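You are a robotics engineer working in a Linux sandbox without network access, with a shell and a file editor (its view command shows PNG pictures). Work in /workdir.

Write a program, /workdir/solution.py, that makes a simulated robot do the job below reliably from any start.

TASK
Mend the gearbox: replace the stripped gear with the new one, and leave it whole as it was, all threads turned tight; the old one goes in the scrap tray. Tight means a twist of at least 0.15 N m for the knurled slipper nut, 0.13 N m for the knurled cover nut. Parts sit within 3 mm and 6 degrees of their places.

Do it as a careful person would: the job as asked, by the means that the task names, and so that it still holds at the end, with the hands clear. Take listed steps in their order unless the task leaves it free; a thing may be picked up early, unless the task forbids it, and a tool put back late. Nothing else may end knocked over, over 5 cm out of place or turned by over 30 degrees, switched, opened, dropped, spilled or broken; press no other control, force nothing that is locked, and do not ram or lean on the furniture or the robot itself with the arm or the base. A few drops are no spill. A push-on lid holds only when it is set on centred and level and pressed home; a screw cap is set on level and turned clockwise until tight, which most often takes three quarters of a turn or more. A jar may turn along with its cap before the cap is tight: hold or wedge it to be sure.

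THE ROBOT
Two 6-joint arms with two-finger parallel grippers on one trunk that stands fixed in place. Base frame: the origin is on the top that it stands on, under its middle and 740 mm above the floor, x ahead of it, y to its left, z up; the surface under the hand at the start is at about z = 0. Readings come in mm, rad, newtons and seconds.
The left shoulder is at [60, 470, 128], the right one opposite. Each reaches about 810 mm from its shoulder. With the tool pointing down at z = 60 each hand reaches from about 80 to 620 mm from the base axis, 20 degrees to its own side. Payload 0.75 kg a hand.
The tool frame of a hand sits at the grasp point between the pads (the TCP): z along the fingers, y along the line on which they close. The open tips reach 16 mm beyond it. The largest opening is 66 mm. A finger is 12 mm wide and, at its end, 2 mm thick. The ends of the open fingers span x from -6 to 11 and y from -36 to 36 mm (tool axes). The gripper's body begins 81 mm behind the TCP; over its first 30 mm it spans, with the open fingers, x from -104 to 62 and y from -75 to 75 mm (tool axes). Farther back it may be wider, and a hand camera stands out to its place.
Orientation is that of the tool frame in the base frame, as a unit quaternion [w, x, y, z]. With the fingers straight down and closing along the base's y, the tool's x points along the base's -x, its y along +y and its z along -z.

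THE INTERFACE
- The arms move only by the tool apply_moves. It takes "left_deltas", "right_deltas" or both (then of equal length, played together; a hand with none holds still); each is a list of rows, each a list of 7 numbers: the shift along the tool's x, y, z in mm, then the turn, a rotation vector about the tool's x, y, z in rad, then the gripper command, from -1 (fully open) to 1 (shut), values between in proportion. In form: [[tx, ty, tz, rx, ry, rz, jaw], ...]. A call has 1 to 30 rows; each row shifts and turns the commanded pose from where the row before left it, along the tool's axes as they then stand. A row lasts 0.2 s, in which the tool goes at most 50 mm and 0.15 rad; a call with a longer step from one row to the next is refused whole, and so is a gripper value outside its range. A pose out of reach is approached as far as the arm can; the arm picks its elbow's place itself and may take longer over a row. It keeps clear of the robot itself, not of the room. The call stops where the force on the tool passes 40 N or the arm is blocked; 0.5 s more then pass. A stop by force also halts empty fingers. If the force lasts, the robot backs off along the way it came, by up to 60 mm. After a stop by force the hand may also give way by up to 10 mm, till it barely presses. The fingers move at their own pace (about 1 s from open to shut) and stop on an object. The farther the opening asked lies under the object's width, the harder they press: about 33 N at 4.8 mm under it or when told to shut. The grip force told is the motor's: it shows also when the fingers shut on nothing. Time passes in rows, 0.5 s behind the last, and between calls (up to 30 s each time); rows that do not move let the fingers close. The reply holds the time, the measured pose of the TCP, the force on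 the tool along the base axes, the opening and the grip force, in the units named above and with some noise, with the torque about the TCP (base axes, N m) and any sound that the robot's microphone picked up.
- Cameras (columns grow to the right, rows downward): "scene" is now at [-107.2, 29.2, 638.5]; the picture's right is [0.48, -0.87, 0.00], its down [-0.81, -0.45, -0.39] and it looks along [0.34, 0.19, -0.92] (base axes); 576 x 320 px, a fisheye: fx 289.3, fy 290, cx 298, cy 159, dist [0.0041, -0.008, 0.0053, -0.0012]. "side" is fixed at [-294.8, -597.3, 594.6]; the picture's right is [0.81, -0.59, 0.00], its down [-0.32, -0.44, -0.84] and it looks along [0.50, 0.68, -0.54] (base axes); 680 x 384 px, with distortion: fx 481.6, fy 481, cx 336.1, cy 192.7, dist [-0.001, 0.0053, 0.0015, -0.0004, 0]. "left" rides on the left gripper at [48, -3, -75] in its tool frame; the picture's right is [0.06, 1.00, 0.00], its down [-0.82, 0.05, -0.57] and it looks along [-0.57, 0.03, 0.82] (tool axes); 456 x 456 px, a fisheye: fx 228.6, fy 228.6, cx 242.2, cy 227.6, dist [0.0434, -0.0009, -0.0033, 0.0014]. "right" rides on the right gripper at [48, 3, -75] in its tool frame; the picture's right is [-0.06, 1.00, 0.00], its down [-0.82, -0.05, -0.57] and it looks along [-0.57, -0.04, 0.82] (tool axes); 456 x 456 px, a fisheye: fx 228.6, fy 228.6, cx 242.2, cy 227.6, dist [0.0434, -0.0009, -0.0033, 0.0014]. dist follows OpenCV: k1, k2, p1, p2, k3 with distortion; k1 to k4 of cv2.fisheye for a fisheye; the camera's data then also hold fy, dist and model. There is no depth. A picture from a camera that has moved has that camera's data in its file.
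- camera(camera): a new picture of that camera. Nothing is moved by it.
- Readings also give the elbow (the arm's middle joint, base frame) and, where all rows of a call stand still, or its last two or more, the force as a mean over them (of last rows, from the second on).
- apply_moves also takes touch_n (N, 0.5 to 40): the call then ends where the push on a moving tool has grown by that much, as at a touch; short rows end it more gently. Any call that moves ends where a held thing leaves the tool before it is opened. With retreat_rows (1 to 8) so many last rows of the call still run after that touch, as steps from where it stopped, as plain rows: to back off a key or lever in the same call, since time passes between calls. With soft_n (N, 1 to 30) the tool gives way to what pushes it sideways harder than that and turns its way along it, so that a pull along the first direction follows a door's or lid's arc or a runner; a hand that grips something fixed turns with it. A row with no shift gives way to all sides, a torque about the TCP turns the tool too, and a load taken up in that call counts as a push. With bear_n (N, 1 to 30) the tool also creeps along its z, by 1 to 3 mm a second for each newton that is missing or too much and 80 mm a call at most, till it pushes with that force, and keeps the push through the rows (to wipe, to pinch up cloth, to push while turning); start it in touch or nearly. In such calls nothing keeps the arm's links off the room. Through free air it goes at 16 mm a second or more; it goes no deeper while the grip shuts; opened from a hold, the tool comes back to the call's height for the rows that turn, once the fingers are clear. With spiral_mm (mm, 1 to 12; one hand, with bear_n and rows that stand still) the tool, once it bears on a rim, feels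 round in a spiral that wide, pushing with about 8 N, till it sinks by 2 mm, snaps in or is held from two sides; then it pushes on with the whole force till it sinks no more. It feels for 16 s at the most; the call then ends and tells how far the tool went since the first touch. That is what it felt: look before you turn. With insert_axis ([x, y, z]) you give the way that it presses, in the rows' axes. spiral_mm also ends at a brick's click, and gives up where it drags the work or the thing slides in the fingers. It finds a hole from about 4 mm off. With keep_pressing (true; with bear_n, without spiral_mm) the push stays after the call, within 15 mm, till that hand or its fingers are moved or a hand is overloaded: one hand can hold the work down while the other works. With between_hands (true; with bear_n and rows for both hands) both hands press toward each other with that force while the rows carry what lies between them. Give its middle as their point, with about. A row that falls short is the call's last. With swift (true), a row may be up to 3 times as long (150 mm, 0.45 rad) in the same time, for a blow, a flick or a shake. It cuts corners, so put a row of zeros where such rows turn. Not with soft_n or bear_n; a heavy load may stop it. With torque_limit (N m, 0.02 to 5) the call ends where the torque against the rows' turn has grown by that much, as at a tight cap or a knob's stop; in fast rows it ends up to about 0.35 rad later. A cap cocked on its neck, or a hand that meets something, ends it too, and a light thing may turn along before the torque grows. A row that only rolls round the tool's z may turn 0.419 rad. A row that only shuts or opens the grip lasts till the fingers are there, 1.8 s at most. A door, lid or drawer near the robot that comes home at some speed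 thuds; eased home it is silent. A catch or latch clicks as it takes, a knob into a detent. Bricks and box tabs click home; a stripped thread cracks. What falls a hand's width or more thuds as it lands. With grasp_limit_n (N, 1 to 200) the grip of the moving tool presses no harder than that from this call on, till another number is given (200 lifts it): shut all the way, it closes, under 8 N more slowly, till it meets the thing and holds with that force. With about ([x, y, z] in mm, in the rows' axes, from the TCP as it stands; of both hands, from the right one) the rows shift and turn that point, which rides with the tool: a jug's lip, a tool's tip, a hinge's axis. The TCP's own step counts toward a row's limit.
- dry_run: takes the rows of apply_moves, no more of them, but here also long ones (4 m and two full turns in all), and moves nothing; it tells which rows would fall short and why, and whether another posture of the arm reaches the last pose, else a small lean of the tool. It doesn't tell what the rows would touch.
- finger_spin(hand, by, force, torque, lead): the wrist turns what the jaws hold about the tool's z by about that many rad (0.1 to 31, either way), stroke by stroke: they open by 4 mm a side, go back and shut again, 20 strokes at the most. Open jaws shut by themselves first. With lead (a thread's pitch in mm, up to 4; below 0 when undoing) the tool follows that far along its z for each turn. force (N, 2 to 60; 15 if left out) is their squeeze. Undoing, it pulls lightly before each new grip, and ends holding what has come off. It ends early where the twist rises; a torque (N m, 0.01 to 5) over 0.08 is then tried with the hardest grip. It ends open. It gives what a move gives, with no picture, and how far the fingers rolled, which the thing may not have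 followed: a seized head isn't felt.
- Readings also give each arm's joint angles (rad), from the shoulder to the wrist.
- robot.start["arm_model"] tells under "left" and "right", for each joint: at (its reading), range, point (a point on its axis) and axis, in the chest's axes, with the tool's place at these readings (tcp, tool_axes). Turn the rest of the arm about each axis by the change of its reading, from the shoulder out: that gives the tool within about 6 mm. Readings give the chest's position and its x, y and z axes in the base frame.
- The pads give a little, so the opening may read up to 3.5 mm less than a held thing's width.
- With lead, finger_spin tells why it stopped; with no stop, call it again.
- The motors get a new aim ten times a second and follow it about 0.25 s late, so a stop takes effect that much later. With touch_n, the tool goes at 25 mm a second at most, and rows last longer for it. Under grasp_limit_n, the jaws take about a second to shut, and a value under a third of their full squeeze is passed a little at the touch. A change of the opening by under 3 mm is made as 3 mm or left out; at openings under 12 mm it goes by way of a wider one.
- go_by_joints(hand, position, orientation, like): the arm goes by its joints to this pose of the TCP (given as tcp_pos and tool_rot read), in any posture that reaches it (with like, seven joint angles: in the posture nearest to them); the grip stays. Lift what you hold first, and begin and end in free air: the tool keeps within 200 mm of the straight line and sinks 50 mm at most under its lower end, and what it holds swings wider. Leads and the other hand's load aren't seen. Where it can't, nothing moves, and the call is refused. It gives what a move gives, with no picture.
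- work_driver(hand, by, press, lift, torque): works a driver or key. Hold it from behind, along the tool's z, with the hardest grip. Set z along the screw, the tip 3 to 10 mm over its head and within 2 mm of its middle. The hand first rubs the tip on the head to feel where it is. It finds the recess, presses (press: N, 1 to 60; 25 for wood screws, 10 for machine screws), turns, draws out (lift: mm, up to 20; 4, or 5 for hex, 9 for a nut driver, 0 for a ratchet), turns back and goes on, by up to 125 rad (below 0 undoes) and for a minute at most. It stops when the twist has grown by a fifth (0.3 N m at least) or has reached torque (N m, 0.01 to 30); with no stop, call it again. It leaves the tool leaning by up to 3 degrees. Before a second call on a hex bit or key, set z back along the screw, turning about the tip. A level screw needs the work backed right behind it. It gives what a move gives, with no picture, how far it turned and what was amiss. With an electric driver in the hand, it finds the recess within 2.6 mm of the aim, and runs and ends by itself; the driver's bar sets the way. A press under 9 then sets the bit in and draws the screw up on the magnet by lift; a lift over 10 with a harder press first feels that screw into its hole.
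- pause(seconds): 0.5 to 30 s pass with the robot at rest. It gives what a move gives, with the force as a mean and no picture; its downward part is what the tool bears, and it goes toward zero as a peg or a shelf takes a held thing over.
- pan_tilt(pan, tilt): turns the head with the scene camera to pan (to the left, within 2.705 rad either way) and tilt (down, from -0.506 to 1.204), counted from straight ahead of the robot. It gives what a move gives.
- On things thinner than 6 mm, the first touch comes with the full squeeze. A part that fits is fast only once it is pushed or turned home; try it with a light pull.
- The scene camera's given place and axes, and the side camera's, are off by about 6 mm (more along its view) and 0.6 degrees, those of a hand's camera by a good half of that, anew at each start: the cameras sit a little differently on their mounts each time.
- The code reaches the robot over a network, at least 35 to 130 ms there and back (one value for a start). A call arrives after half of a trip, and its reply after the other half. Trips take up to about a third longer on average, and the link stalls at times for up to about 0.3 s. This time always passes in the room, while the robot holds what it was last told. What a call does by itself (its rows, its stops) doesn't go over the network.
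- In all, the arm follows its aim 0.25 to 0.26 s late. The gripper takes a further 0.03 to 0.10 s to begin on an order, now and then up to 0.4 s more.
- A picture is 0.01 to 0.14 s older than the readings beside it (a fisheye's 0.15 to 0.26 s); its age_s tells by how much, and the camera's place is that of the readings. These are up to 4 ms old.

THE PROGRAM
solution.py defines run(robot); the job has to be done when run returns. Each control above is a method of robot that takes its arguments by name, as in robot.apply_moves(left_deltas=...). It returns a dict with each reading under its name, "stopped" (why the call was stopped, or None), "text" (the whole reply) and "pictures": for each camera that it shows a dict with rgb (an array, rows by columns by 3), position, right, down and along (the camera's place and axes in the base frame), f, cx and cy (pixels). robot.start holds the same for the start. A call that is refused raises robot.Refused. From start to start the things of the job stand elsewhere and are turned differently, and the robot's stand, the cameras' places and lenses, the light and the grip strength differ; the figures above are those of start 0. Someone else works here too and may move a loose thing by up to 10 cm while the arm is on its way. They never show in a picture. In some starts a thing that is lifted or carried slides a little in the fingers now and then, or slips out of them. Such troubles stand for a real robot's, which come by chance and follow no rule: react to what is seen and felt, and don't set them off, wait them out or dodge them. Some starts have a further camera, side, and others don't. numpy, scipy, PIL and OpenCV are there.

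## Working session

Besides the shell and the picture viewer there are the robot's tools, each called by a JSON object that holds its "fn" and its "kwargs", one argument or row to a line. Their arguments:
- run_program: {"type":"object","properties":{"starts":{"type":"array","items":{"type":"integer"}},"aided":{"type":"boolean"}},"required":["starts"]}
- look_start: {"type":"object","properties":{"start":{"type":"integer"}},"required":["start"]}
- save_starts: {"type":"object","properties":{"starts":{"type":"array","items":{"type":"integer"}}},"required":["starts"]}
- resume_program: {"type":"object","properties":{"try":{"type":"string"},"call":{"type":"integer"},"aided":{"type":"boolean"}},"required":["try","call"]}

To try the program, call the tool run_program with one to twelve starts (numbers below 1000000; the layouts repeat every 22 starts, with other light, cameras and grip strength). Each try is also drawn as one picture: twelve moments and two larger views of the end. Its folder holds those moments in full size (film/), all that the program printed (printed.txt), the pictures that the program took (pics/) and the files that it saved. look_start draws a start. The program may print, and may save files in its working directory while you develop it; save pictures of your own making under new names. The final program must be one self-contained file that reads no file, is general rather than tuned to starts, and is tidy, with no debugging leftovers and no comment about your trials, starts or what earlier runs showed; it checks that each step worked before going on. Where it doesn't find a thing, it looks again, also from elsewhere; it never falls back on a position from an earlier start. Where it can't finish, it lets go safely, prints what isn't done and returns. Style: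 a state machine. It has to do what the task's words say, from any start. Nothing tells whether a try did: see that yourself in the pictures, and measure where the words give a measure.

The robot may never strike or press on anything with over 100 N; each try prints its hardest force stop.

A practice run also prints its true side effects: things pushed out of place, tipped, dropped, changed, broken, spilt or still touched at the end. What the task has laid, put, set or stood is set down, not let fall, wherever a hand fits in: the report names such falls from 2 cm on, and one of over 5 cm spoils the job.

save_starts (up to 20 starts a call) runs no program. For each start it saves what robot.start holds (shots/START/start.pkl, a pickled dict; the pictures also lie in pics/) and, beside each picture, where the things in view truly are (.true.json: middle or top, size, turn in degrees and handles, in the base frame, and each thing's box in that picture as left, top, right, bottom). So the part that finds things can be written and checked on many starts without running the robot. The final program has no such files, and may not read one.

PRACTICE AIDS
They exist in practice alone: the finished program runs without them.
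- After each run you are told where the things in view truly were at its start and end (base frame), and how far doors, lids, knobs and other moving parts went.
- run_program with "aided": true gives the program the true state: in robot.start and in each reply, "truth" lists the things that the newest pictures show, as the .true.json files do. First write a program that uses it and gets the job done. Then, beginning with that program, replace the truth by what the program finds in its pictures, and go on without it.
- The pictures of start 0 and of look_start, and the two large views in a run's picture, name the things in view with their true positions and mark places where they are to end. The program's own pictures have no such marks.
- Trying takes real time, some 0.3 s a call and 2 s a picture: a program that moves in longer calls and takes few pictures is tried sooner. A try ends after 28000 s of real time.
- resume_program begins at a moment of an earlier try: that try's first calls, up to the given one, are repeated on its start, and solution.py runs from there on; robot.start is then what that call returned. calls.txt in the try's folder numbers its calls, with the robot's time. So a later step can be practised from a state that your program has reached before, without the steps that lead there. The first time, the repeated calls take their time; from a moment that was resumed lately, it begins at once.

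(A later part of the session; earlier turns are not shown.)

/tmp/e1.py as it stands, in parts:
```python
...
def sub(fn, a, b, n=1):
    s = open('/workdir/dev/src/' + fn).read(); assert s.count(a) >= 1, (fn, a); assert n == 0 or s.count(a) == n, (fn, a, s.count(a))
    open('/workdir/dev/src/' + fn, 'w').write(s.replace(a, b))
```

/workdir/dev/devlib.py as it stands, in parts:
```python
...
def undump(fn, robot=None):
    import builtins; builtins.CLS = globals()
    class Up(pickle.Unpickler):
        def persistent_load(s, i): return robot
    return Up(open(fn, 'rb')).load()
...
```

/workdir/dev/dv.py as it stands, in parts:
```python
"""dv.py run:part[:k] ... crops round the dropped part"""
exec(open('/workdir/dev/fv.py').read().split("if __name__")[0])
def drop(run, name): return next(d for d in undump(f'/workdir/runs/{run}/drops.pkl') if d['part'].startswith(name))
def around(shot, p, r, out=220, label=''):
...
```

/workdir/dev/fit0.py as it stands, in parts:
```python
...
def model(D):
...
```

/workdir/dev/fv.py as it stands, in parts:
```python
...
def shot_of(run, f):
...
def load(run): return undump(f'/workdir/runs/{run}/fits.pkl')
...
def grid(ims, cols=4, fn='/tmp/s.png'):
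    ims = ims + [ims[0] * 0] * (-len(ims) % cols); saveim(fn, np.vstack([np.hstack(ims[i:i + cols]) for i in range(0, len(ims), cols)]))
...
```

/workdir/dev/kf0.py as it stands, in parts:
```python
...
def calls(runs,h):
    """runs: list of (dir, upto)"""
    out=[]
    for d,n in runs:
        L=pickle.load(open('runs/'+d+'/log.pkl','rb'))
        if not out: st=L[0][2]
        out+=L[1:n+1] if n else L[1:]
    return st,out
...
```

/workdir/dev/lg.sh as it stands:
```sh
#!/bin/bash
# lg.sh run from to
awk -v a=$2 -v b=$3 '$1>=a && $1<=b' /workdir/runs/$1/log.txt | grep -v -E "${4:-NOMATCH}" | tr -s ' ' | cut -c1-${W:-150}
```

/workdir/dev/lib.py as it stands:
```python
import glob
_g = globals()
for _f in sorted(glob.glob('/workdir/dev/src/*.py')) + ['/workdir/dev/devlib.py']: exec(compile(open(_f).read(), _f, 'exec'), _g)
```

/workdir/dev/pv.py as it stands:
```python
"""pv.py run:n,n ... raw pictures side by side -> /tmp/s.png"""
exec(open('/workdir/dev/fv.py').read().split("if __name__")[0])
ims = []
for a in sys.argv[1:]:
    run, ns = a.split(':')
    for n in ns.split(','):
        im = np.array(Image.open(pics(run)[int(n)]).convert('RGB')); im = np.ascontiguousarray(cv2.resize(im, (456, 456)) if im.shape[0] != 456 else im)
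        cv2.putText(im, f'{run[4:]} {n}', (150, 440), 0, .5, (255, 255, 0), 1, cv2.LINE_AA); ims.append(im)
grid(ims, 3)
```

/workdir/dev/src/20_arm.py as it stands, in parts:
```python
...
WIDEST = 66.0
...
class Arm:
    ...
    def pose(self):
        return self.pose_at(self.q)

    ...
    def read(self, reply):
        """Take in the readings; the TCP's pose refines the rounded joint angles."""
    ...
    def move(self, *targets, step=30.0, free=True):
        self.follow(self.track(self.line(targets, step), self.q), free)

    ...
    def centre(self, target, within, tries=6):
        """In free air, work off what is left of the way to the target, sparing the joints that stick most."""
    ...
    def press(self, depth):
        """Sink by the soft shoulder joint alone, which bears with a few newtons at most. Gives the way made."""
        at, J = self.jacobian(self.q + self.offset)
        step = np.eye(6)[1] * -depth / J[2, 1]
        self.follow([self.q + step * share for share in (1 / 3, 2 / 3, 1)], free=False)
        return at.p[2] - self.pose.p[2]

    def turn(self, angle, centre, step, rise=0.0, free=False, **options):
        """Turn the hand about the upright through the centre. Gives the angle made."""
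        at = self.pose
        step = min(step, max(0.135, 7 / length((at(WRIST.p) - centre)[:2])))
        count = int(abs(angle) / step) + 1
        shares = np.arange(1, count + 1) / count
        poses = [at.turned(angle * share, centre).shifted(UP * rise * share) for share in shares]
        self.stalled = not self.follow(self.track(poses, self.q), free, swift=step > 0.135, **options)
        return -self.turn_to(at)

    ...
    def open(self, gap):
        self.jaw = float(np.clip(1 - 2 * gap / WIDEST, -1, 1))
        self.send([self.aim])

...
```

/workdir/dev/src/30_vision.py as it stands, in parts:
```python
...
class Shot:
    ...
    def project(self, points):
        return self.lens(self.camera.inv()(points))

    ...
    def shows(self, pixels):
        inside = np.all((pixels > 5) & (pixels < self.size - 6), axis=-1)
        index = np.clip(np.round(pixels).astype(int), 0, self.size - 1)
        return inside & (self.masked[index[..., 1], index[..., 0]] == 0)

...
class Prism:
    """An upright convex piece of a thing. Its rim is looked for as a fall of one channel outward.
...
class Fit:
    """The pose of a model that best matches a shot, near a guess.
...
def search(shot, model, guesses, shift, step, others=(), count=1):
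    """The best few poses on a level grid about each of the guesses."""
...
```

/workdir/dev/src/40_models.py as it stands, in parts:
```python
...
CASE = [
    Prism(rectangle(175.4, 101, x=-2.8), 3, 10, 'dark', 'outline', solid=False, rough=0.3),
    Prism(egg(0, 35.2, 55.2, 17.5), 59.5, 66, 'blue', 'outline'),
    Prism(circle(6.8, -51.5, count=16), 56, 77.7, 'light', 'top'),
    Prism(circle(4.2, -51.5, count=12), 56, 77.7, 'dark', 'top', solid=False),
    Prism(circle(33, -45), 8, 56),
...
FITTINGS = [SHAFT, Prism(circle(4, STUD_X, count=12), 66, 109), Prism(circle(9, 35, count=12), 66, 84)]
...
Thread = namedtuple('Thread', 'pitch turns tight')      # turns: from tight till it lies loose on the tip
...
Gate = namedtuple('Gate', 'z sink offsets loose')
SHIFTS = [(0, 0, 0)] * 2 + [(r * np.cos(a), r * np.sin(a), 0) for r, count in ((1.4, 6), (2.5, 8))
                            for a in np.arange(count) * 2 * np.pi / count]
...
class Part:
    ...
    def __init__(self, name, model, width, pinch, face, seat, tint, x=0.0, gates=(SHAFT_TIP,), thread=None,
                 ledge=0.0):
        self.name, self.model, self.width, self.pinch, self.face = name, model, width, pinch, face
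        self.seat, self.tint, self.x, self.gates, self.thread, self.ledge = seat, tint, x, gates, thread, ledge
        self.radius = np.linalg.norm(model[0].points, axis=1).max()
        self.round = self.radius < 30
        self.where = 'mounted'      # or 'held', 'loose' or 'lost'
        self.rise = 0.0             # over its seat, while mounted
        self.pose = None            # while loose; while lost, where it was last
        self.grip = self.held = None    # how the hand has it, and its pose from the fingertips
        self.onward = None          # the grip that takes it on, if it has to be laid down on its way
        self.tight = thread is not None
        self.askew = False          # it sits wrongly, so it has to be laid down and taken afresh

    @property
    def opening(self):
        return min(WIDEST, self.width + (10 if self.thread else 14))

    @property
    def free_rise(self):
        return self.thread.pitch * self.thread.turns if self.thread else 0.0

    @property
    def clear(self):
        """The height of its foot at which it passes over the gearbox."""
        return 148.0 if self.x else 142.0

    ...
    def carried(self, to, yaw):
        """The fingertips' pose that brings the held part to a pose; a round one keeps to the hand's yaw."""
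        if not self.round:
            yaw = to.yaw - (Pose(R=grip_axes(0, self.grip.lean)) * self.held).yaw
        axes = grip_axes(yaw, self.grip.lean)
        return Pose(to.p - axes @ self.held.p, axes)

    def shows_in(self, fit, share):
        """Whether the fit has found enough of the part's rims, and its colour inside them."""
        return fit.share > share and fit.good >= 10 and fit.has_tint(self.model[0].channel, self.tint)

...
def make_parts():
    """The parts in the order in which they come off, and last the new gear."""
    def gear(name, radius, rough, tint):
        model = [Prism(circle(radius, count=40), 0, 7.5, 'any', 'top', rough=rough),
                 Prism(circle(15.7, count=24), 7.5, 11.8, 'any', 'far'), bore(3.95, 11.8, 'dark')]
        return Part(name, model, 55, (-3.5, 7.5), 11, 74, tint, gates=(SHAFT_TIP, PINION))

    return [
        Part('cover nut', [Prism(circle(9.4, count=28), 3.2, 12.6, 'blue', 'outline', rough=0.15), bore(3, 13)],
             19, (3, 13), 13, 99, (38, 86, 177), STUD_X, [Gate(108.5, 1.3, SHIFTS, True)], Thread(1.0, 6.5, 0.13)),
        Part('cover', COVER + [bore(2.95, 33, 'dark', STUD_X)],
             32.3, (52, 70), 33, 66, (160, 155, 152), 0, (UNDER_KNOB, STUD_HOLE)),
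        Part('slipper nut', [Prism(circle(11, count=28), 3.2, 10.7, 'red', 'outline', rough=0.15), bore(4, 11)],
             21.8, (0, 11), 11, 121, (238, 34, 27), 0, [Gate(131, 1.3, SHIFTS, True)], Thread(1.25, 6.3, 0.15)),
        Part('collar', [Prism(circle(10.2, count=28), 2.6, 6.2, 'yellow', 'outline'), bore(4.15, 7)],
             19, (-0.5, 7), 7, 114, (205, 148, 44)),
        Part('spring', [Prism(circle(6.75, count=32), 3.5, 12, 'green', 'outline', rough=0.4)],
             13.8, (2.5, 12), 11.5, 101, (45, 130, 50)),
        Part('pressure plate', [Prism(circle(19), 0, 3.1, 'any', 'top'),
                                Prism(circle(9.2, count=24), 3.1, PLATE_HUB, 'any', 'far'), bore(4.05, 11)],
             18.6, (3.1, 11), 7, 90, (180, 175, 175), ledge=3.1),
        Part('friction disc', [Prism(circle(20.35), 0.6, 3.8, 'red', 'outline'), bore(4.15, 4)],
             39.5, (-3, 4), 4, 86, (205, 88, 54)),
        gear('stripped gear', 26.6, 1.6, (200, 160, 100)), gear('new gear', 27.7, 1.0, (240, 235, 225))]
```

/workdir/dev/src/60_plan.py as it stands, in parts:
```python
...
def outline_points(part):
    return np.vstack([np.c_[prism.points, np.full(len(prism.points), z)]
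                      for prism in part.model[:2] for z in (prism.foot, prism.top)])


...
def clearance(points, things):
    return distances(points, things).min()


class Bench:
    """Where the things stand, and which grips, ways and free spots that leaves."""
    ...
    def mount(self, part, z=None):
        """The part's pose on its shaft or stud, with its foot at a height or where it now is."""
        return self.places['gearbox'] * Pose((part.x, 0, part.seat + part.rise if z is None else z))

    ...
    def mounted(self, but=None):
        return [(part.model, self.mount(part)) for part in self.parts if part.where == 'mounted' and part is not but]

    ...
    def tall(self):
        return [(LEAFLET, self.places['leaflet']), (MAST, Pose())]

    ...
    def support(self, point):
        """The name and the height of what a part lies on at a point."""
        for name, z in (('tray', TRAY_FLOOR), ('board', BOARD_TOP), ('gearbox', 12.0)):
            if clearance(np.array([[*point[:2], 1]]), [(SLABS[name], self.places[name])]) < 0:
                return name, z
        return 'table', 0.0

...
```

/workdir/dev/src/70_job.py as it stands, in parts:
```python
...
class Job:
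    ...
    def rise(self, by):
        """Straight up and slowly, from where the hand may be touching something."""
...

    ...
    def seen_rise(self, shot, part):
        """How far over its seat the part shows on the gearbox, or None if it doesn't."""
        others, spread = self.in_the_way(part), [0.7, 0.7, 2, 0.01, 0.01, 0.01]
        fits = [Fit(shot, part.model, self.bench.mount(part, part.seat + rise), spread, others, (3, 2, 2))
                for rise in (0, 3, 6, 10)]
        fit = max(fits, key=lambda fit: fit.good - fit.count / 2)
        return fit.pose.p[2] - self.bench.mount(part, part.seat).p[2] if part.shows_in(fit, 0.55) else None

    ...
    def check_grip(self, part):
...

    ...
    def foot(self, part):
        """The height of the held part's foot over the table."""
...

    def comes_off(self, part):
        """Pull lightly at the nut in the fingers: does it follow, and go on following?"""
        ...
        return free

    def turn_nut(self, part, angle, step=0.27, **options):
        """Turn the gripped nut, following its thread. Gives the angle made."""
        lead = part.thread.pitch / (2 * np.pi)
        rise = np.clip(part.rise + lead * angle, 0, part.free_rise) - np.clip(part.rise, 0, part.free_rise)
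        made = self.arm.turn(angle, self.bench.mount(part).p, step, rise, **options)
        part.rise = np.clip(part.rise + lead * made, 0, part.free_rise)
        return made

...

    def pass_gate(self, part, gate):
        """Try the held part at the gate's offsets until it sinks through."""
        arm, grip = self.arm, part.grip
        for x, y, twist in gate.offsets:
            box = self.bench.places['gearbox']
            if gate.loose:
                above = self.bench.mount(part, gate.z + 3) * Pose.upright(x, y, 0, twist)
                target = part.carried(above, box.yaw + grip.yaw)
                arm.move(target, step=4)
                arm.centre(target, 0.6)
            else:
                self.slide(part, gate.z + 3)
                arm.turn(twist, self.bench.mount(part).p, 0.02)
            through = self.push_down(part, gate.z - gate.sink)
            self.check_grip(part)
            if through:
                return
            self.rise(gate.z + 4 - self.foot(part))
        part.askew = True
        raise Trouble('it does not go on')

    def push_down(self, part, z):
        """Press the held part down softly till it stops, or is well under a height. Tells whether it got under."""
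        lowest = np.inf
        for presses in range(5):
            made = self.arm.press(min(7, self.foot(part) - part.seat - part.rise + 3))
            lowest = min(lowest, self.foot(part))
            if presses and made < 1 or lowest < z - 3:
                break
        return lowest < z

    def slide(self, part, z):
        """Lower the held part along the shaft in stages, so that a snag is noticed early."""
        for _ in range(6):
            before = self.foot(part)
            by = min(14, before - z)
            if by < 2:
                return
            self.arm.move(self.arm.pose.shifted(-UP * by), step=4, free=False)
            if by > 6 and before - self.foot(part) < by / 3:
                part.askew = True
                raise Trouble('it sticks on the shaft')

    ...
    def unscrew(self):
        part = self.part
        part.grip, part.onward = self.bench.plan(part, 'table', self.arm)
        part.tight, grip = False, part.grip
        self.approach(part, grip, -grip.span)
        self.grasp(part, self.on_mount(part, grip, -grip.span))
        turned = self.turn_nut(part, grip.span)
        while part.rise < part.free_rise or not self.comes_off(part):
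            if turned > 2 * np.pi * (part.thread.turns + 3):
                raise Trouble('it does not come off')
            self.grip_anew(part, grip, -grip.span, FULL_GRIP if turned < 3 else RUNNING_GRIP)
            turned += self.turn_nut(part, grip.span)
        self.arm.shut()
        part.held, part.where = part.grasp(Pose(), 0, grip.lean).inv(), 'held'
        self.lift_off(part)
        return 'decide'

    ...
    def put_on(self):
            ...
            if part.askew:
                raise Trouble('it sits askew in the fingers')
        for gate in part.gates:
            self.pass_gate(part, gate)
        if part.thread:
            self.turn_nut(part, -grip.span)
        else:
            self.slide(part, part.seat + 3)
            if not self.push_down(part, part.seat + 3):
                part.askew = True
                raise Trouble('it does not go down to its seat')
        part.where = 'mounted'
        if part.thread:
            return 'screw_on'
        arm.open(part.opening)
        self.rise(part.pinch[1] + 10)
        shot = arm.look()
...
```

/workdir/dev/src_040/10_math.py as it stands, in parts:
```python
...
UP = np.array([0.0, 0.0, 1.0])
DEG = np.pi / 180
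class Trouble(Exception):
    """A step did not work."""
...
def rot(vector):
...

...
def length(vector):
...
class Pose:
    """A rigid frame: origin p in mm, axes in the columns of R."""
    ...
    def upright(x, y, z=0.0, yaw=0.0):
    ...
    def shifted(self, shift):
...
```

```bash
cd /workdir/dev; python pv.py 041_start152:457,463,470
```

```text
(no output)
```

View /tmp/s.png

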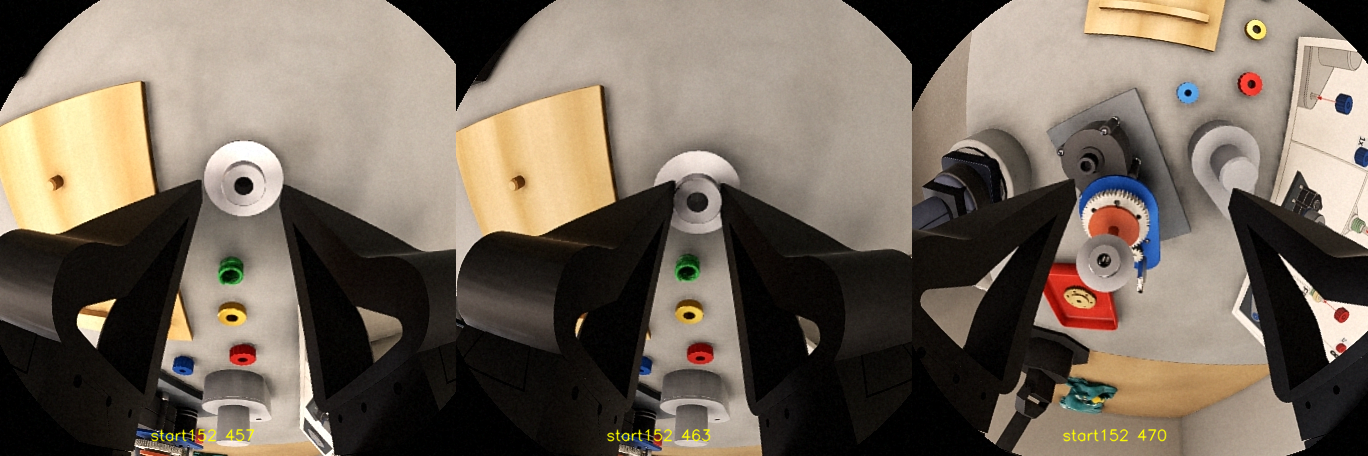

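```bash
cd /workdir/dev; cat > sl.py <<'EOF'
exec(open('/workdir/dev/lib.py').read())
TN = {'cover nut': 'knurled cover nut', 'cover': 'clutch cover', 'slipper nut': 'knurled slipper nut', 'collar': 'spring collar', 'spring': 'slipper spring'}
for d in sorted(glob.glob('/workdir/runs/039_*') + glob.glob('/workdir/runs/04[01]_*')):
    L = open(d + '/log.txt').read().split('\n'); c = pickle.load(open(d + '/calls.pkl', 'rb')); n0 = int(L[0].split()[0])
    st = [(int(l.split()[0]), l.split('== ')[1].rsplit(' t=')[0]) for l in L if '== ' in l]; out = []; last = None; carries = 0
    for i, (nm, k, r) in enumerate(c):
        if nm != 'apply_moves': continue
        side = 'left' if 'left_deltas' in k else 'right'; rows = k[side + '_deltas']; state, part = [s for n, s in st if n < n0 + i + 1][-1].split(' ', 1)
        t = [t for t in r.get('truth', []) or [] if t['name'] == TN.get(part, part) and 'centre' in t]
        if rows[-1][6] < 1 or not t or state in ('screw_on', 'survey'): last = None; continue
        w, x, y, z = r[side + '_tool_rot']; R = Rotation.from_quat([x, y, z, w]).as_matrix(); rel = R.T @ (np.array(t[0]['centre']) - r[side + '_tcp_pos']); z = t[0]['centre'][2]
        if last is not None and (rel[2] - last[0][2] > 3.4 or r.get('stopped')) and abs(last[0][2]) < 60: out.append(f"{n0 + i + 1} {state[:4]} {part[:9]} {rel[2] - last[0][2]:.0f}mm z{last[1]:.0f}>{z:.0f} r{len(rows)}" + '!' * bool(r.get('stopped')))
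        last = rel, z
    if out: print(os.path.basename(d)[1:3], os.path.basename(d)[9:], '; '.join(out)[:330])
EOF
python sl.py | head -40
```

```text
39 28 312 set_ slipper n 4mm z149>29 r30
39 38 321 set_ pressure  4mm z147>27 r22; 360 set_ stripped  5mm z146>142 r18; 409 put_ friction  61mm z22>82 r23!
39 39 530 set_ friction  6mm z26>2 r8!; 546 take stripped  20mm z80>80 r18!; 567 take stripped  30mm z80>80 r18!
40 120 266 take spring 4mm z108>146 r13; 306 take friction  23mm z88>88 r16!
40 124 433 put_ spring 3mm z29>140 r30
40 125 281 set_ slipper n 4mm z146>27 r27; 299 set_ collar 4mm z145>26 r20; 343 set_ pressure  6mm z147>27 r21
40 129 707 put_ cover 4mm z55>180 r29
40 35 436 set_ cover 4mm z175>56 r15; 588 unsc slipper n -0mm z134>136 r15!; 603 unsc slipper n 0mm z134>138 r15!
40 38 358 set_ stripped  3mm z147>144 r15
41 152 348 set_ pressure  4mm z145>25 r21; 365 set_ friction  4mm z141>33 r21; 464 put_ pressure  13mm z24>131 r21!
```

```bash
cd /workdir/dev; n=$(grep "TROUBLE" /workdir/runs/041_start134/log.txt | head -1 | awk '{print $1}'); W=125 ./lg.sh 041_start134 $((n-22)) $((n+14)) "tint|loose" | head -30; echo; n=$(grep "TROUBLE" /workdir/runs/041_start141/log.txt | head -1 | awk '{print $1}'); W=125 ./lg.sh 041_start141 $((n-10)) $((n+14)) "tint|loose" | head -14; python tr.py 041_start141 $((n-5)) $((n+12)) "friction disc" all | grep app | head -16
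```

```text
 615 press 5.0 -> 3.2 [-0.8, 1.0, 0.0]
 616 press 5.0 -> 1.1 [1.6, 0.7, 4.3]
 617 grasp felt -1.6 miss [-1.7 0.3 -1.6 -0.3 0.7 -0.1] gap 18.8 32.8
 619 held 41/46 [-0.3 -0.1 -0.0] [-3.4 0.1 3.2] tilt 0.1 gap 18.8 foot 19.3 T[353, -178] y44 t0 z[20.0, 32.0]
 619 grip right [90.0 3.0 0.0] onward False
 619 == put_on pressure plate t=1090
 621 held 38/48 38/48 [0.1 -0.2 -0.0] [-3.3 -0.1 3.2] tilt 0.9 gap 18.8 foot 140.4 T[175, 4] y28 t1 z[141.0, 153.0]
 621 box 86/89 [0.4 -0.6 0.6] z-0.2 T[180, 9] y-121 t0
 623 held 37/48 37/48 [-0.1 0.1 -0.0] [-3.4 -0.0 3.2] tilt 0.3 gap 18.8 foot 138.1 T[178, 5] y28 t1 z[139.0, 150.0]
 623 box 83/90 [0.1 0.0 -0.0] z-0.2 T[180, 9] y-121 t0
 625 press 7.0 -> 7.2 foot 125.9 off [0.2 0.7] [-1.7, -6.1, -3.8]
 626 press 7.0 -> 7.3 foot 118.7 off [0.8 0.8] [0.7, 1.5, 0.7]
 629 press 6.6 -> 4.1 foot 89.5 off [0.8 0.3] [-2.9, -9.4, -1.0]
 632 box 77/81 [0.0 0.0 0.1] z-0.3 T[180, 9] y-121 t0
 632 rise 20/35 20/35 21/37 22/37 7.8 T[179, 7] y27 t0 z[90.0, 101.0]
 632 TROUBLE it sits 8 mm too high
 632 == recover pressure plate t=1111
 634 == take_off pressure plate t=1116
 638 box 79/99 79/99 [-0.8 0.7 -0.5] z-0.1 T[180, 9] y-121 t0
 640 box 66/85 66/85 [0.0 -0.1 -0.3] z-0.1 T[180, 9] y-121 t0
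 643 press 5.0 -> 6.1 [2.4, 8.2, 2.1]
 644 press 5.0 -> 5.7 [0.0, 3.8, 0.7]
 645 press 5.0 -> 0.2 [0.2, 1.4, 2.9]
 646 grasp felt -8.8 miss [-0.2 -0.7 -8.6 -1.2 0.3 0.2] gap 18.8 33.1

 709 == take_off friction disc t=1263
 713 box 97/135 97/135 [-0.3 0.9 -0.2] z-0.1 T[146, 24] y-115 t
 715 box 64/116 64/116 [-1.0 -0.4 -0.6] z-0.1 T[146, 24] y-115 t
 717 ! grasp the fingers are 46 mm apart on it []
 717 TROUBLE the fingers are 46 mm apart on it
 717 grip right [-60.0 -12.0 0.0] onward True
 717 == recover friction disc t=1286
 719 == take_off friction disc t=1292
 722 box 99/139 101/139 [0.8 0.6 0.5] z-0.1 T[146, 24] y-115 t
 724 box 66/118 66/118 [-0.8 -0.3 -0.8] z-0.1 T[146, 24] y-115 t
 727 grasp felt 0.0 miss [0.1 -0.4 0.1 -0.3 -0.0 0.0] gap 39.9 27.2
 729 held 29/44 29/44 [0.1 0.5 -0.0] [-0.6 0.1 -1.9] tilt 1.0 gap 39.9 foot 140.4 T[145, 21] y-117 t0 z[141.0, 145.0]
 729 grip right [-60.0 -12.0 0.0] onward True
 729 == set_down friction disc t=1308
712 app 17 [148.3, 17.8, 159.2] 53.9
714 app 10 [146.0, 18.8, 112.3] 53.9 [145.0, 21.0, 88.0] 0 [86.0, 90.0] -116
716 app 7 [146.3, 19.0, 100.5] 54.5 [145.0, 22.0, 89.0] 2 [86.0, 91.0] -117
717 app 1 [148.1, 16.0, 101.0] 45.8 [145.0, 21.0, 89.0] 4 [86.0, 93.0] -119
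718 app 1 [148.1, 18.4, 101.1] 53.8 [145.0, 22.0, 88.0] 0 [86.0, 90.0] -117
719 app 19 [148.1, 18.1, 170.7] 53.8 [145.0, 22.0, 88.0] 0 [86.0, 90.0] -117
720 app 1 [148.2, 18.2, 170.8] 53.8 [145.0, 22.0, 88.0] 0 [86.0, 90.0] -117
721 app 7 [144.8, 18.4, 156.5] 53.8 [145.0, 22.0, 88.0] 0 [86.0, 90.0] -117
723 app 10 [146.0, 19.8, 114.1] 53.8 [145.0, 22.0, 88.0] 0 [86.0, 90.0] -117
725 app 7 [146.3, 20.9, 102.3] 53.8 [145.0, 22.0, 88.0] 0 [86.0, 90.0] -117
726 app 4 [145.5, 19.3, 101.7] 53.8 [145.0, 22.0, 88.0] 0 [86.0, 90.0] -117
727 app 1 [145.7, 19.3, 101.8] 39.9 [145.0, 21.0, 88.0] 0 [86.0, 90.0] -117
728 app 16 [145.8, 18.9, 156.1] 39.9 [145.0, 21.0, 143.0] 0 [141.0, 145.0] -117
```

```bash
cd /workdir/dev; cat > nm.py <<'EOF'
import pickle, sys, glob, os, re, numpy as np
from collections import defaultdict, Counter
G = defaultdict(list); out = defaultdict(list); miss = defaultdict(list)
for d in sorted(sum([glob.glob(f'/workdir/runs/{a}_*') for a in sys.argv[1:]], [])):
    run = os.path.basename(d)[9:]
    L = open(d + '/log.txt').read().split('\n'); c = pickle.load(open(d + '/calls.pkl', 'rb')); n0 = int(L[0].split()[0])
    def T(n, name):
        for r in c[:n - n0][::-1]:
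            t = [t for t in r[2].get('truth', []) or [] if t['name'] == name and 'centre' in t]
            if t: return t[0]
    state = part = ''; seq = []; rises = []
    for l in L + ['9999 == end x t=']:
        if '== ' in l:
            if state == 'put_on': G[part].append((sum(b > a + 1 for a, b in zip([-9] + seq, seq)), run))
            if state == 'unscrew' and rises: out[part].append(f'{run}:' + ','.join(rises[-3:]))
            state, part = l.split('== ')[1].rsplit(' t=')[0].split(' ', 1); seq = []; rises = []
        elif ' press ' in l: seq.append(int(l.split()[0]))
        elif ' turn ' in l and state == 'unscrew':
            t = T(int(l.split()[0]), 'knurled ' + part); rises.append(f"{float(l.split('rise ')[1].split()[0]):.1f}/{t['foot_top_z'][0] - (99 if part[0] == 'c' else 121):.0f}")
        elif 'grasp felt' in l:
            m = [float(x) for x in l.split('[')[1].split(']')[0].split()]; miss[state, part].append((np.hypot(*m[:2]), m[2], run, l.split()[0]))
for p, v in G.items(): print(p, sorted(Counter(x[0] for x in v).items()), sorted(v)[-2:])
for p, v in out.items(): print(p, ' '.join(v))
for k, v in miss.items():
    a, b = max(v), max(v, key=lambda x: abs(x[1]))
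    if a[0] > 2 or abs(b[1]) > 2.5: print(k, len(v), f'xy {a[0]:.1f}@{a[2]}:{a[3]} z {b[1]:.1f}@{b[2]}:{b[3]}')
EOF
python nm.py 040 041 | cut -c1-900 | head -30
```

```text
new gear [(0, 1), (2, 20), (3, 2), (6, 1)] [(3, '55'), (6, '143')]
friction disc [(0, 5), (2, 22)] [(2, '38'), (2, '55')]
pressure plate [(0, 1), (2, 21), (3, 1)] [(2, '55'), (3, '134')]
spring [(2, 20), (3, 1)] [(2, '55'), (3, '149')]
collar [(0, 1), (1, 5), (2, 15), (3, 1)] [(2, '55'), (3, '35')]
slipper nut [(0, 1), (1, 21)] [(1, '38'), (1, '55')]
cover [(2, 7), (3, 14)] [(3, '149'), (3, '38')]
cover nut [(0, 6), (1, 20)] [(1, '38'), (1, '55')]
cover nut 111:5.2/5,6.0/6,6.5/6 113:5.7/6,6.3/6,6.5/6 115:5.7/6,6.2/6,6.5/8 120:5.2/5,6.0/6,6.5/6 122:5.2/5,6.0/6,6.5/6 124:5.2/5,6.0/6,6.5/6 125:6.0/6,6.3/6,6.5/6 128:5.2/5,6.0/6,6.5/7 129:6.0/6,6.3/6,6.5/6 35:6.4/10,6.5/6,6.5/6 38:5.2/5,6.0/6,6.5/6 55:5.2/5,6.0/6,6.5/6 132:6.0/6,6.3/6,6.5/7 134:6.2/7,6.4/6,6.5/7 136:6.1/6,6.5/8,6.5/6 138:6.1/6,6.4/6,6.5/6 139:6.0/6,6.4/10,6.5/7 140:6.3/6,6.4/6,6.5/7 141:6.3/6,6.5/6,6.5/6 143:5.2/5,6.0/6,6.5/6 145:5.9/6,6.0/6,6.2/10 149:6.0/6,6.4/7,6.5/7 152:5.2/5,6.0/6,6.5/6 153:5.2/5,6.0/6,6.5/6
slipper nut 111:6.4/6,7.5/7,7.9/7 113:6.4/6,7.5/7,7.9/8 115:6.4/6,7.5/7,7.9/7 120:6.4/6,7.5/7,7.9/8 122:6.4/6,7.5/7,7.9/8 124:6.4/6,7.5/7,7.9/7 125:6.4/6,7.5/7,7.9/7 128:7.2/7,7.6/7,7.9/7 129:6.4/6,7.5/7,7.9/8 35:7.2/7,7.8/11,7.9/8 35:7.9/8 38:7.2/7,7.6/7,7.9/7 55:7.2/7,7.5/7,7.9/7 132:7.2/7,7.9/7,7.9/8 134:7.3/7,7.8/9,7.9/7 136:6.4/6,7.5/7,7.9/9 138:6.4/6,7.5/7,7.9/10 139:7.2/7,7.6/9,7.9/10 140:7.2/7,7.5/7,7.9/8 141:7.3/7,7.6/8,7.9/9 143:7.2/7,7.6/8,7.9/10 149:7.5/7,7.8/9,7.9/12 152:7.2/7,7.5/7,7.9/7 153:6.4/6,7.5/7,7.9/7
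('unscrew', 'cover nut') 464 xy 2.2@141:179 z -4.1@35:372
('unscrew', 'slipper nut') 331 xy 2.0@111:177 z -4.1@143:172
('take_off', 'collar') 23 xy 1.1@113:256 z -3.2@55:348
('take_off', 'spring') 23 xy 1.3@111:249 z 3.1@55:371
('take_off', 'pressure plate') 24 xy 2.0@111:271 z -8.6@134:646
('pick_up', 'new gear') 24 xy 2.6@111:339 z 4.3@113:364
('pick_up', 'friction disc') 32 xy 1.6@128:664 z 4.3@124:368
('pick_up', 'pressure plate') 23 xy 2.8@138:501 z -2.4@111:404
('pick_up', 'collar') 23 xy 5.2@120:509 z 1.7@115:510
('pick_up', 'slipper nut') 24 xy 3.4@153:470 z -1.1@129:624
('screw_on', 'slipper nut') 286 xy 1.6@143:782 z -8.3@35:1085
('screw_on', 'cover nut') 344 xy 2.0@132:793 z 3.5@143:923
```

```bash
cd /workdir/dev; cat dv.py | head -30; cat > dv2.py <<'EOF'
exec(open('/workdir/dev/fv.py').read().split("if __name__")[0])
ims = []
for d in sorted(glob.glob('/workdir/runs/038_*')):
    run = os.path.basename(d)
    for i, D in enumerate(undump(d + '/drops.pkl')):
        t = D['truth']
        if D['part'] == 'cover' or t['tilt'] < 60 or t['centre'][2] < 0: continue
        c = np.array(t['centre']); best = None
        for s in D['shots']:
            sh = shot_of(run, s); px = sh.project(c[None]); dist = length(c - sh.camera.p)
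            if sh.shows(px)[0] and (best is None or dist < best[0]): best = dist, sh, px[0]
        if best:
            dist, sh, px = best; r = 228 / dist * (38 if 'gear' in D['part'] else 28 if D['part'][0] in 'pf' else 20); sc = 100 / r
            im = cv2.warpAffine(sh.rgb, np.array([[sc, 0, (r - px[0]) * sc], [0, sc, (r - px[1]) * sc]]), (200, 200), flags=cv2.INTER_CUBIC)
            cv2.putText(im, f"{run[9:]}.{i} {D['part'][:9]} t{t['tilt']} d{dist:.0f}", (2, 12), 0, .4, (0, 255, 255), 1, cv2.LINE_AA); ims.append(im)
grid(ims, 7)
EOF
python dv2.py
```

```text
"""dv.py run:part[:k] ... crops round the dropped part"""
exec(open('/workdir/dev/fv.py').read().split("if __name__")[0])
def drop(run, name): return next(d for d in undump(f'/workdir/runs/{run}/drops.pkl') if d['part'].startswith(name))
def around(shot, p, r, out=220, label=''):
    c = shot.project(np.array([p], float))[0]; r = r * 228 / length(shot.camera.p - p); sc = out / (2 * r)
    im = cv2.warpAffine(shot.rgb, np.array([[sc, 0, (r - c[0]) * sc], [0, sc, (r - c[1]) * sc]]), (out, out), flags=cv2.INTER_CUBIC)
    cv2.putText(im, label, (3, 12), 0, .42, (255, 255, 0), 1, cv2.LINE_AA); return im
if __name__ == '__main__':
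    ims = []
    for a in sys.argv[1:]:
        run, name, *k = a.split(':'); run = '038_start' + run; d = drop(run, name.replace('_', ' '))
        s = d['shots'][int(k[0]) if k else -1]
        ims.append(around(shot_of(run, s), np.array(d['truth']['centre'], float), 22 + 14 * (name[0] in 'pf'), label=f"{a} t{d['truth']['tilt']}"))
    grid(ims, 6)
```

View /tmp/s.png

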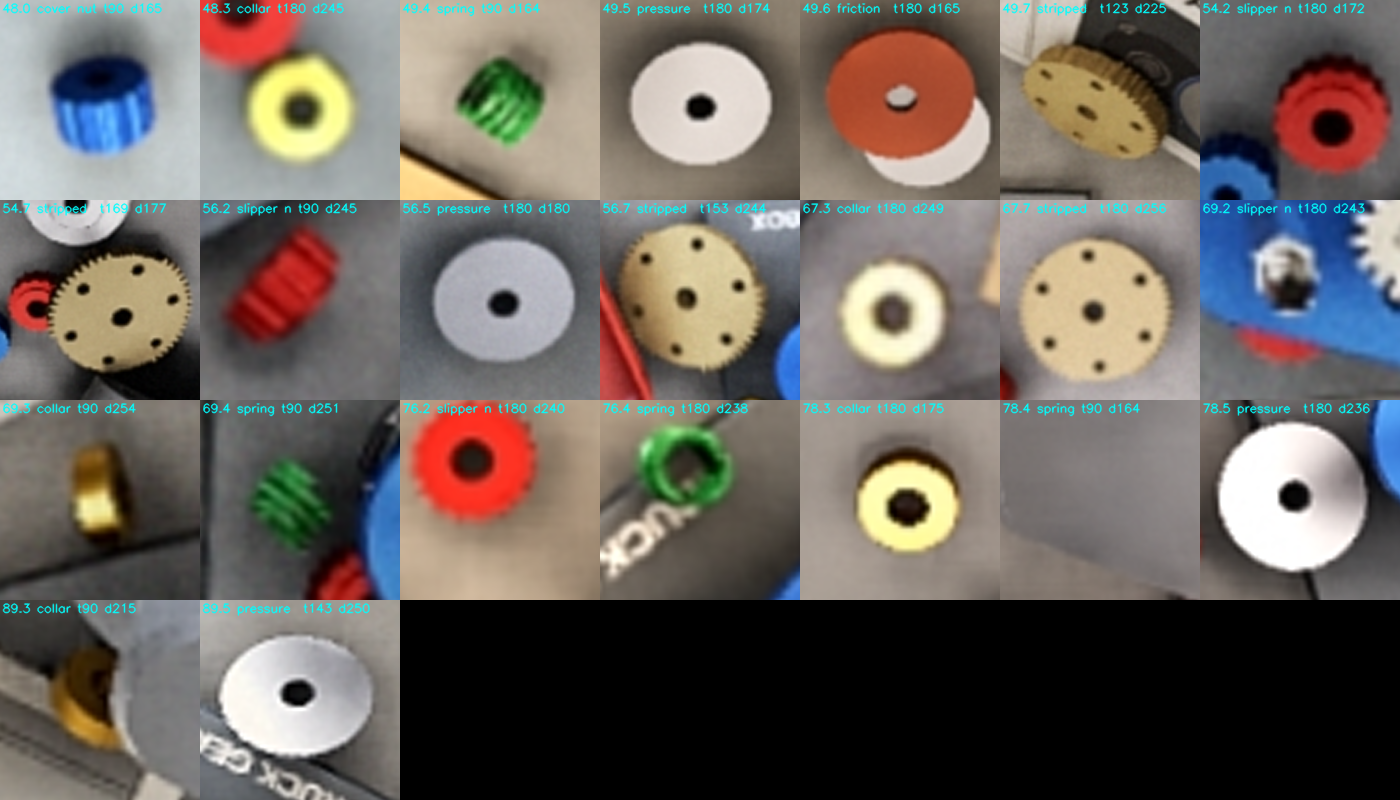

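```bash
cd /workdir/dev; cp -r src src_041; cat > /tmp/p5.py <<'EOF'
exec(open('/tmp/e1.py').read())
# nuts: bear on them while turning, test early, feel the tip
sub('20_arm.py', '''    def turn(self, angle, centre, step, rise=0.0, free=False, **options):
        """Turn the hand about the upright through the centre. Gives the angle made."""
        at = self.pose
''', '''    def turn(self, angle, centre, step, rise=0.0, bear=0.0, free=False, **options):
        """Turn the hand about the upright through the centre, aiming lower by `bear`. Gives the angle made."""
        at = self.pose
''')
sub('20_arm.py', "shifted(UP * rise * share) for share", "shifted(UP * (rise * share - bear)) for share")
sub('70_job.py', '''        """Turn the gripped nut, following its thread. Gives the angle made."""''', '''        """Turn the gripped nut along its thread. Near the tip, bear on it so that it stays on. Gives the angle made."""''')
sub('70_job.py', '''        made = self.arm.turn(angle, self.bench.mount(part).p, step, rise, **options)
''', '''        near_tip = part.rise > part.free_rise - 2 * part.thread.pitch
        made = self.arm.turn(angle, self.bench.mount(part).p, step, rise, 4.0 if near_tip else 1.5, **options)
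''')
sub('70_job.py', "while part.rise < part.free_rise or not self.comes_off(part):", "while part.rise < part.free_rise - 0.2 or not self.comes_off(part):")
sub('40_models.py', "Thread(1.0, 6.5, 0.13)", "Thread(1.0, 6.0, 0.13)")
sub('40_models.py', "Thread(1.25, 6.3, 0.15)", "Thread(1.25, 5.8, 0.15)")
sub('40_models.py', "[Gate(108.5, 1.3, SHIFTS, True)]", "[Gate(109, 2, SHIFTS, True)]")
sub('40_models.py', "[Gate(131, 1.3, SHIFTS, True)]", "[Gate(131, 1.7, SHIFTS, True)]")
s = open('/workdir/dev/src/70_job.py').read()
a, b = s.index('    def pass_gate('), s.index('    def slide(')
sub('70_job.py', s[a:b], '''    def pass_gate(self, part, gate):
        """Try the held part at the gate's offsets until it sinks through.

        A nut sinks by little, so the height of its gate is felt first, with the nut well off centre.
        """
        z = gate.z
        if part.thread:
            z = self.land(part, gate, *rot(UP * part.grip.yaw)[:2, 1] * 5, 0)
            z = z if abs(z - gate.z) < 2.5 else gate.z
            self.rise(gate.z + 4 - self.foot(part))
        for offset in gate.offsets:
            if self.land(part, gate, *offset) < z - gate.sink:
                return
            self.rise(gate.z + 4 - self.foot(part))
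        part.askew = True
        raise Trouble('it does not go on')

    def land(self, part, gate, x, y, twist):
        """Lower the held part on the gate at an offset. Gives the height that its foot gets down to."""
        if gate.loose:
            above = self.bench.mount(part, gate.z + 3) * Pose.upright(x, y, 0, twist)
            target = part.carried(above, self.bench.places['gearbox'].yaw + part.grip.yaw)
            self.arm.move(target, step=4)
            self.arm.centre(target, 0.6)
        else:
            self.slide(part, gate.z + 3)
            self.arm.turn(twist, self.bench.mount(part).p, 0.02)
        return self.push_down(part, gate.z - gate.sink - 3)

    def push_down(self, part, z):
        """Press the held part down softly till it stops or is under a height. Gives its foot's lowest height."""
        lowest = np.inf
        for presses in range(5):
            made = self.arm.press(min(7, self.foot(part) - part.seat - part.rise + 3))
            lowest = min(lowest, self.foot(part))
            if presses and made < 1 or lowest < z:
                break
        self.check_grip(part)
        return lowest

''')
sub('70_job.py', "if not self.push_down(part, part.seat + 3):", "if self.push_down(part, part.seat) > part.seat + 3:")
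# the disc's opening; a higher seat has to show clearly
sub('40_models.py', "return min(WIDEST, self.width + (10 if self.thread else 14))", "return self.width + self.play")
sub('40_models.py', '''                 ledge=0.0):
        self.name, self.model, self.width, self.pinch, self.face = name, model, width, pinch, face
''', '''                 ledge=0.0, play=14):
        self.name, self.model, self.width, self.pinch, self.face = name, model, width, pinch, face
        self.opening = min(WIDEST, width + play)
''')
sub('40_models.py', '''    @property
    def opening(self):
        return self.width + self.play

''', '')
sub('40_models.py', "Thread(1.0, 6.0, 0.13)),", "Thread(1.0, 6.0, 0.13), play=10),")
sub('40_models.py', "Thread(1.25, 5.8, 0.15)),", "Thread(1.25, 5.8, 0.15), play=10),")
sub('40_models.py', "4, 86, (205, 88, 54)),", "4, 86, (205, 88, 54), play=8),")
sub('70_job.py', "fit = max(fits, key=lambda fit: fit.good - fit.count / 2)", "fit = max(fits, key=lambda fit: fit.good - (fit.count + fit.guess.p[2]) / 2)")
EOF
python /tmp/p5.py; cat > fs0.py <<'EOF'
exec(open('/workdir/dev/fv.py').read().split("if __name__")[0])
from multiprocessing import Pool
def edge(self, eye):
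    near = ((eye[:2] - self.points) * self.normals).sum(1) > 0
    low, high = (self.foot, self.top) if eye[2] > self.foot else (self.top, self.foot)
    z = np.where(near & (self.rim != 'top'), low, high)
    keep = {'far': ~near, 'near': near}.get(self.rim, np.ones(len(z), bool))
    return np.c_[self.points, z][keep], self.faces[:-2][keep], np.cross(UP, self.faces[:-2][keep])
Prism.edge = edge
class Drum(Prism):
    def edge(self, eye):
        points, normals, tangents = super().edge(eye)
        if length(eye[:2]) < 1.2 * abs(eye[2]):
            return points, normals, tangents
        side = np.cross(UP, eye) / length(eye[:2])
        upper = points[:, 2:] > self.foot
        flanks = [(out * self.depths[0] + UP * z, out, UP) for out in (side, -side) for z in np.linspace(1, self.top - 1, 5)]
        ends = np.where(upper, points, points - UP * (self.foot - .5)), normals + UP * (2 * upper - 1), tangents
        return [np.vstack(pair) for pair in zip(ends, zip(*flanks))]
def parts():
    P = make_parts()
    for p in P:
        if p.model[0].rim == 'outline': p.model[0].__class__ = Drum
    return P
def stances(part):
    tilts = np.arange(0, 91 if part.model[0].rim == 'outline' else 181, 30) * DEG
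    out = []
    for tilt in tilts:
        for az in np.linspace(0, 2 * np.pi, int(1.01 + 9 * np.sin(tilt)), endpoint=False):
            R = rot(UP * az) @ rot((0, tilt, 0)); pts = outline_points(part) @ R.T
            out.append(Pose([*-pts.mean(0)[:2], -min(0, pts[:, 2].min())], R))
    return out
def candidates(shot, part, bench, near, span, others, count):
    cells = near[:2] + np.mgrid[-span:span + 1:40, -span:span + 1:40].reshape(2, -1).T
    floors = [(x, y, bench.support((x, y))[1]) for x, y in cells]
    floors += [(x, y, z) for x, y in cells for z in range(45, 140, 22) if clearance(np.array([[x, y, z - 15]]), bench.top) < 35]
    S = stances(part)
    found = search(shot, part.model, [s.shifted(f) for f in np.array(floors) for s in S], 20, 2.5, others, count=count)
    return [Fit(shot, part.model, g, [4, 4, 6, .2, .2, .2], others) for g in found]
def setup(D):
    P = parts(); b = Bench([], P); b.places = D['places']
    for p in P:
        p.where = 'mounted' if p.name in D['mounted'] else 'loose' if p.name in D['loose'] else 'lost'; p.pose = D['loose'].get(p.name)
    part = next(p for p in P if p.name == D['part']); part.where = 'lost'
    b.top = [(CASE[1:] + FITTINGS, b.places['gearbox'])] + b.mounted()
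    return b, part, b.top + b.tall() + [(p.model, p.pose) for p in P if p.where == 'loose']
def mid(part, pose): return pose(UP * max(m.top for m in part.model) / 2)
def one(a):
    run, i = a; D = undump(f'/workdir/runs/{run}/drops.pkl')[i]; b, part, others = setup(D); c = np.array(D['truth']['centre']); out = []; t0 = time.time()
    for s in D['shots'][:3]:
        sh = shot_of(run, s); fits = candidates(sh, part, b, D['last'], 160, others, 10)
        fits = sorted([f for f in fits if part.shows_in(f, .5)], key=lambda f: -(f.good - f.count / 2 - f.strain))
        ok = [length(sh.project(mid(part, f.pose)[None])[0] - sh.project(c[None])[0]) < 8 for f in fits]
        if True in ok: f = fits[ok.index(True)]; out.append(f'#{ok.index(True)} {f.share:.2f} dz{mid(part, f.pose)[2] - c[2]:.0f} t{np.arccos(f.pose.R[2, 2]) / DEG:.0f}')
        else: out.append(('-' if sh.shows(sh.project(c[None]))[0] else 'x') + ''.join(f' f{f.share:.2f}' for f in fits[:1]))
    return f"{D['part'][:9]:9} {run[9:]}.{i} t{D['truth']['tilt']} z{c[2]:.0f} d{length((c - D['last'])[:2]):.0f}: " + ' | '.join(out), time.time() - t0
if __name__ == '__main__':
    jobs = [(os.path.basename(d), i) for d in sorted(glob.glob('/workdir/runs/038_*')) for i, D in enumerate(undump(d + '/drops.pkl')) if D['part'] != 'cover' and D['truth']['centre'][2] > 0 and (D['truth']['tilt'] > 5 or D['truth']['foot_top_z'][0] > 14)]
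    with Pool(2) as p: R = p.map(one, jobs, 1)
    for r, t in sorted(R): print(r)
    print(np.mean([t for _, t in R]))
EOF
time OMP_NUM_THREADS=1 timeout 570 python fs0.py 2>&1 | tail -45
```

```text
real	9m30.028s
user	0m0.451s
sys	0m0.086s
```

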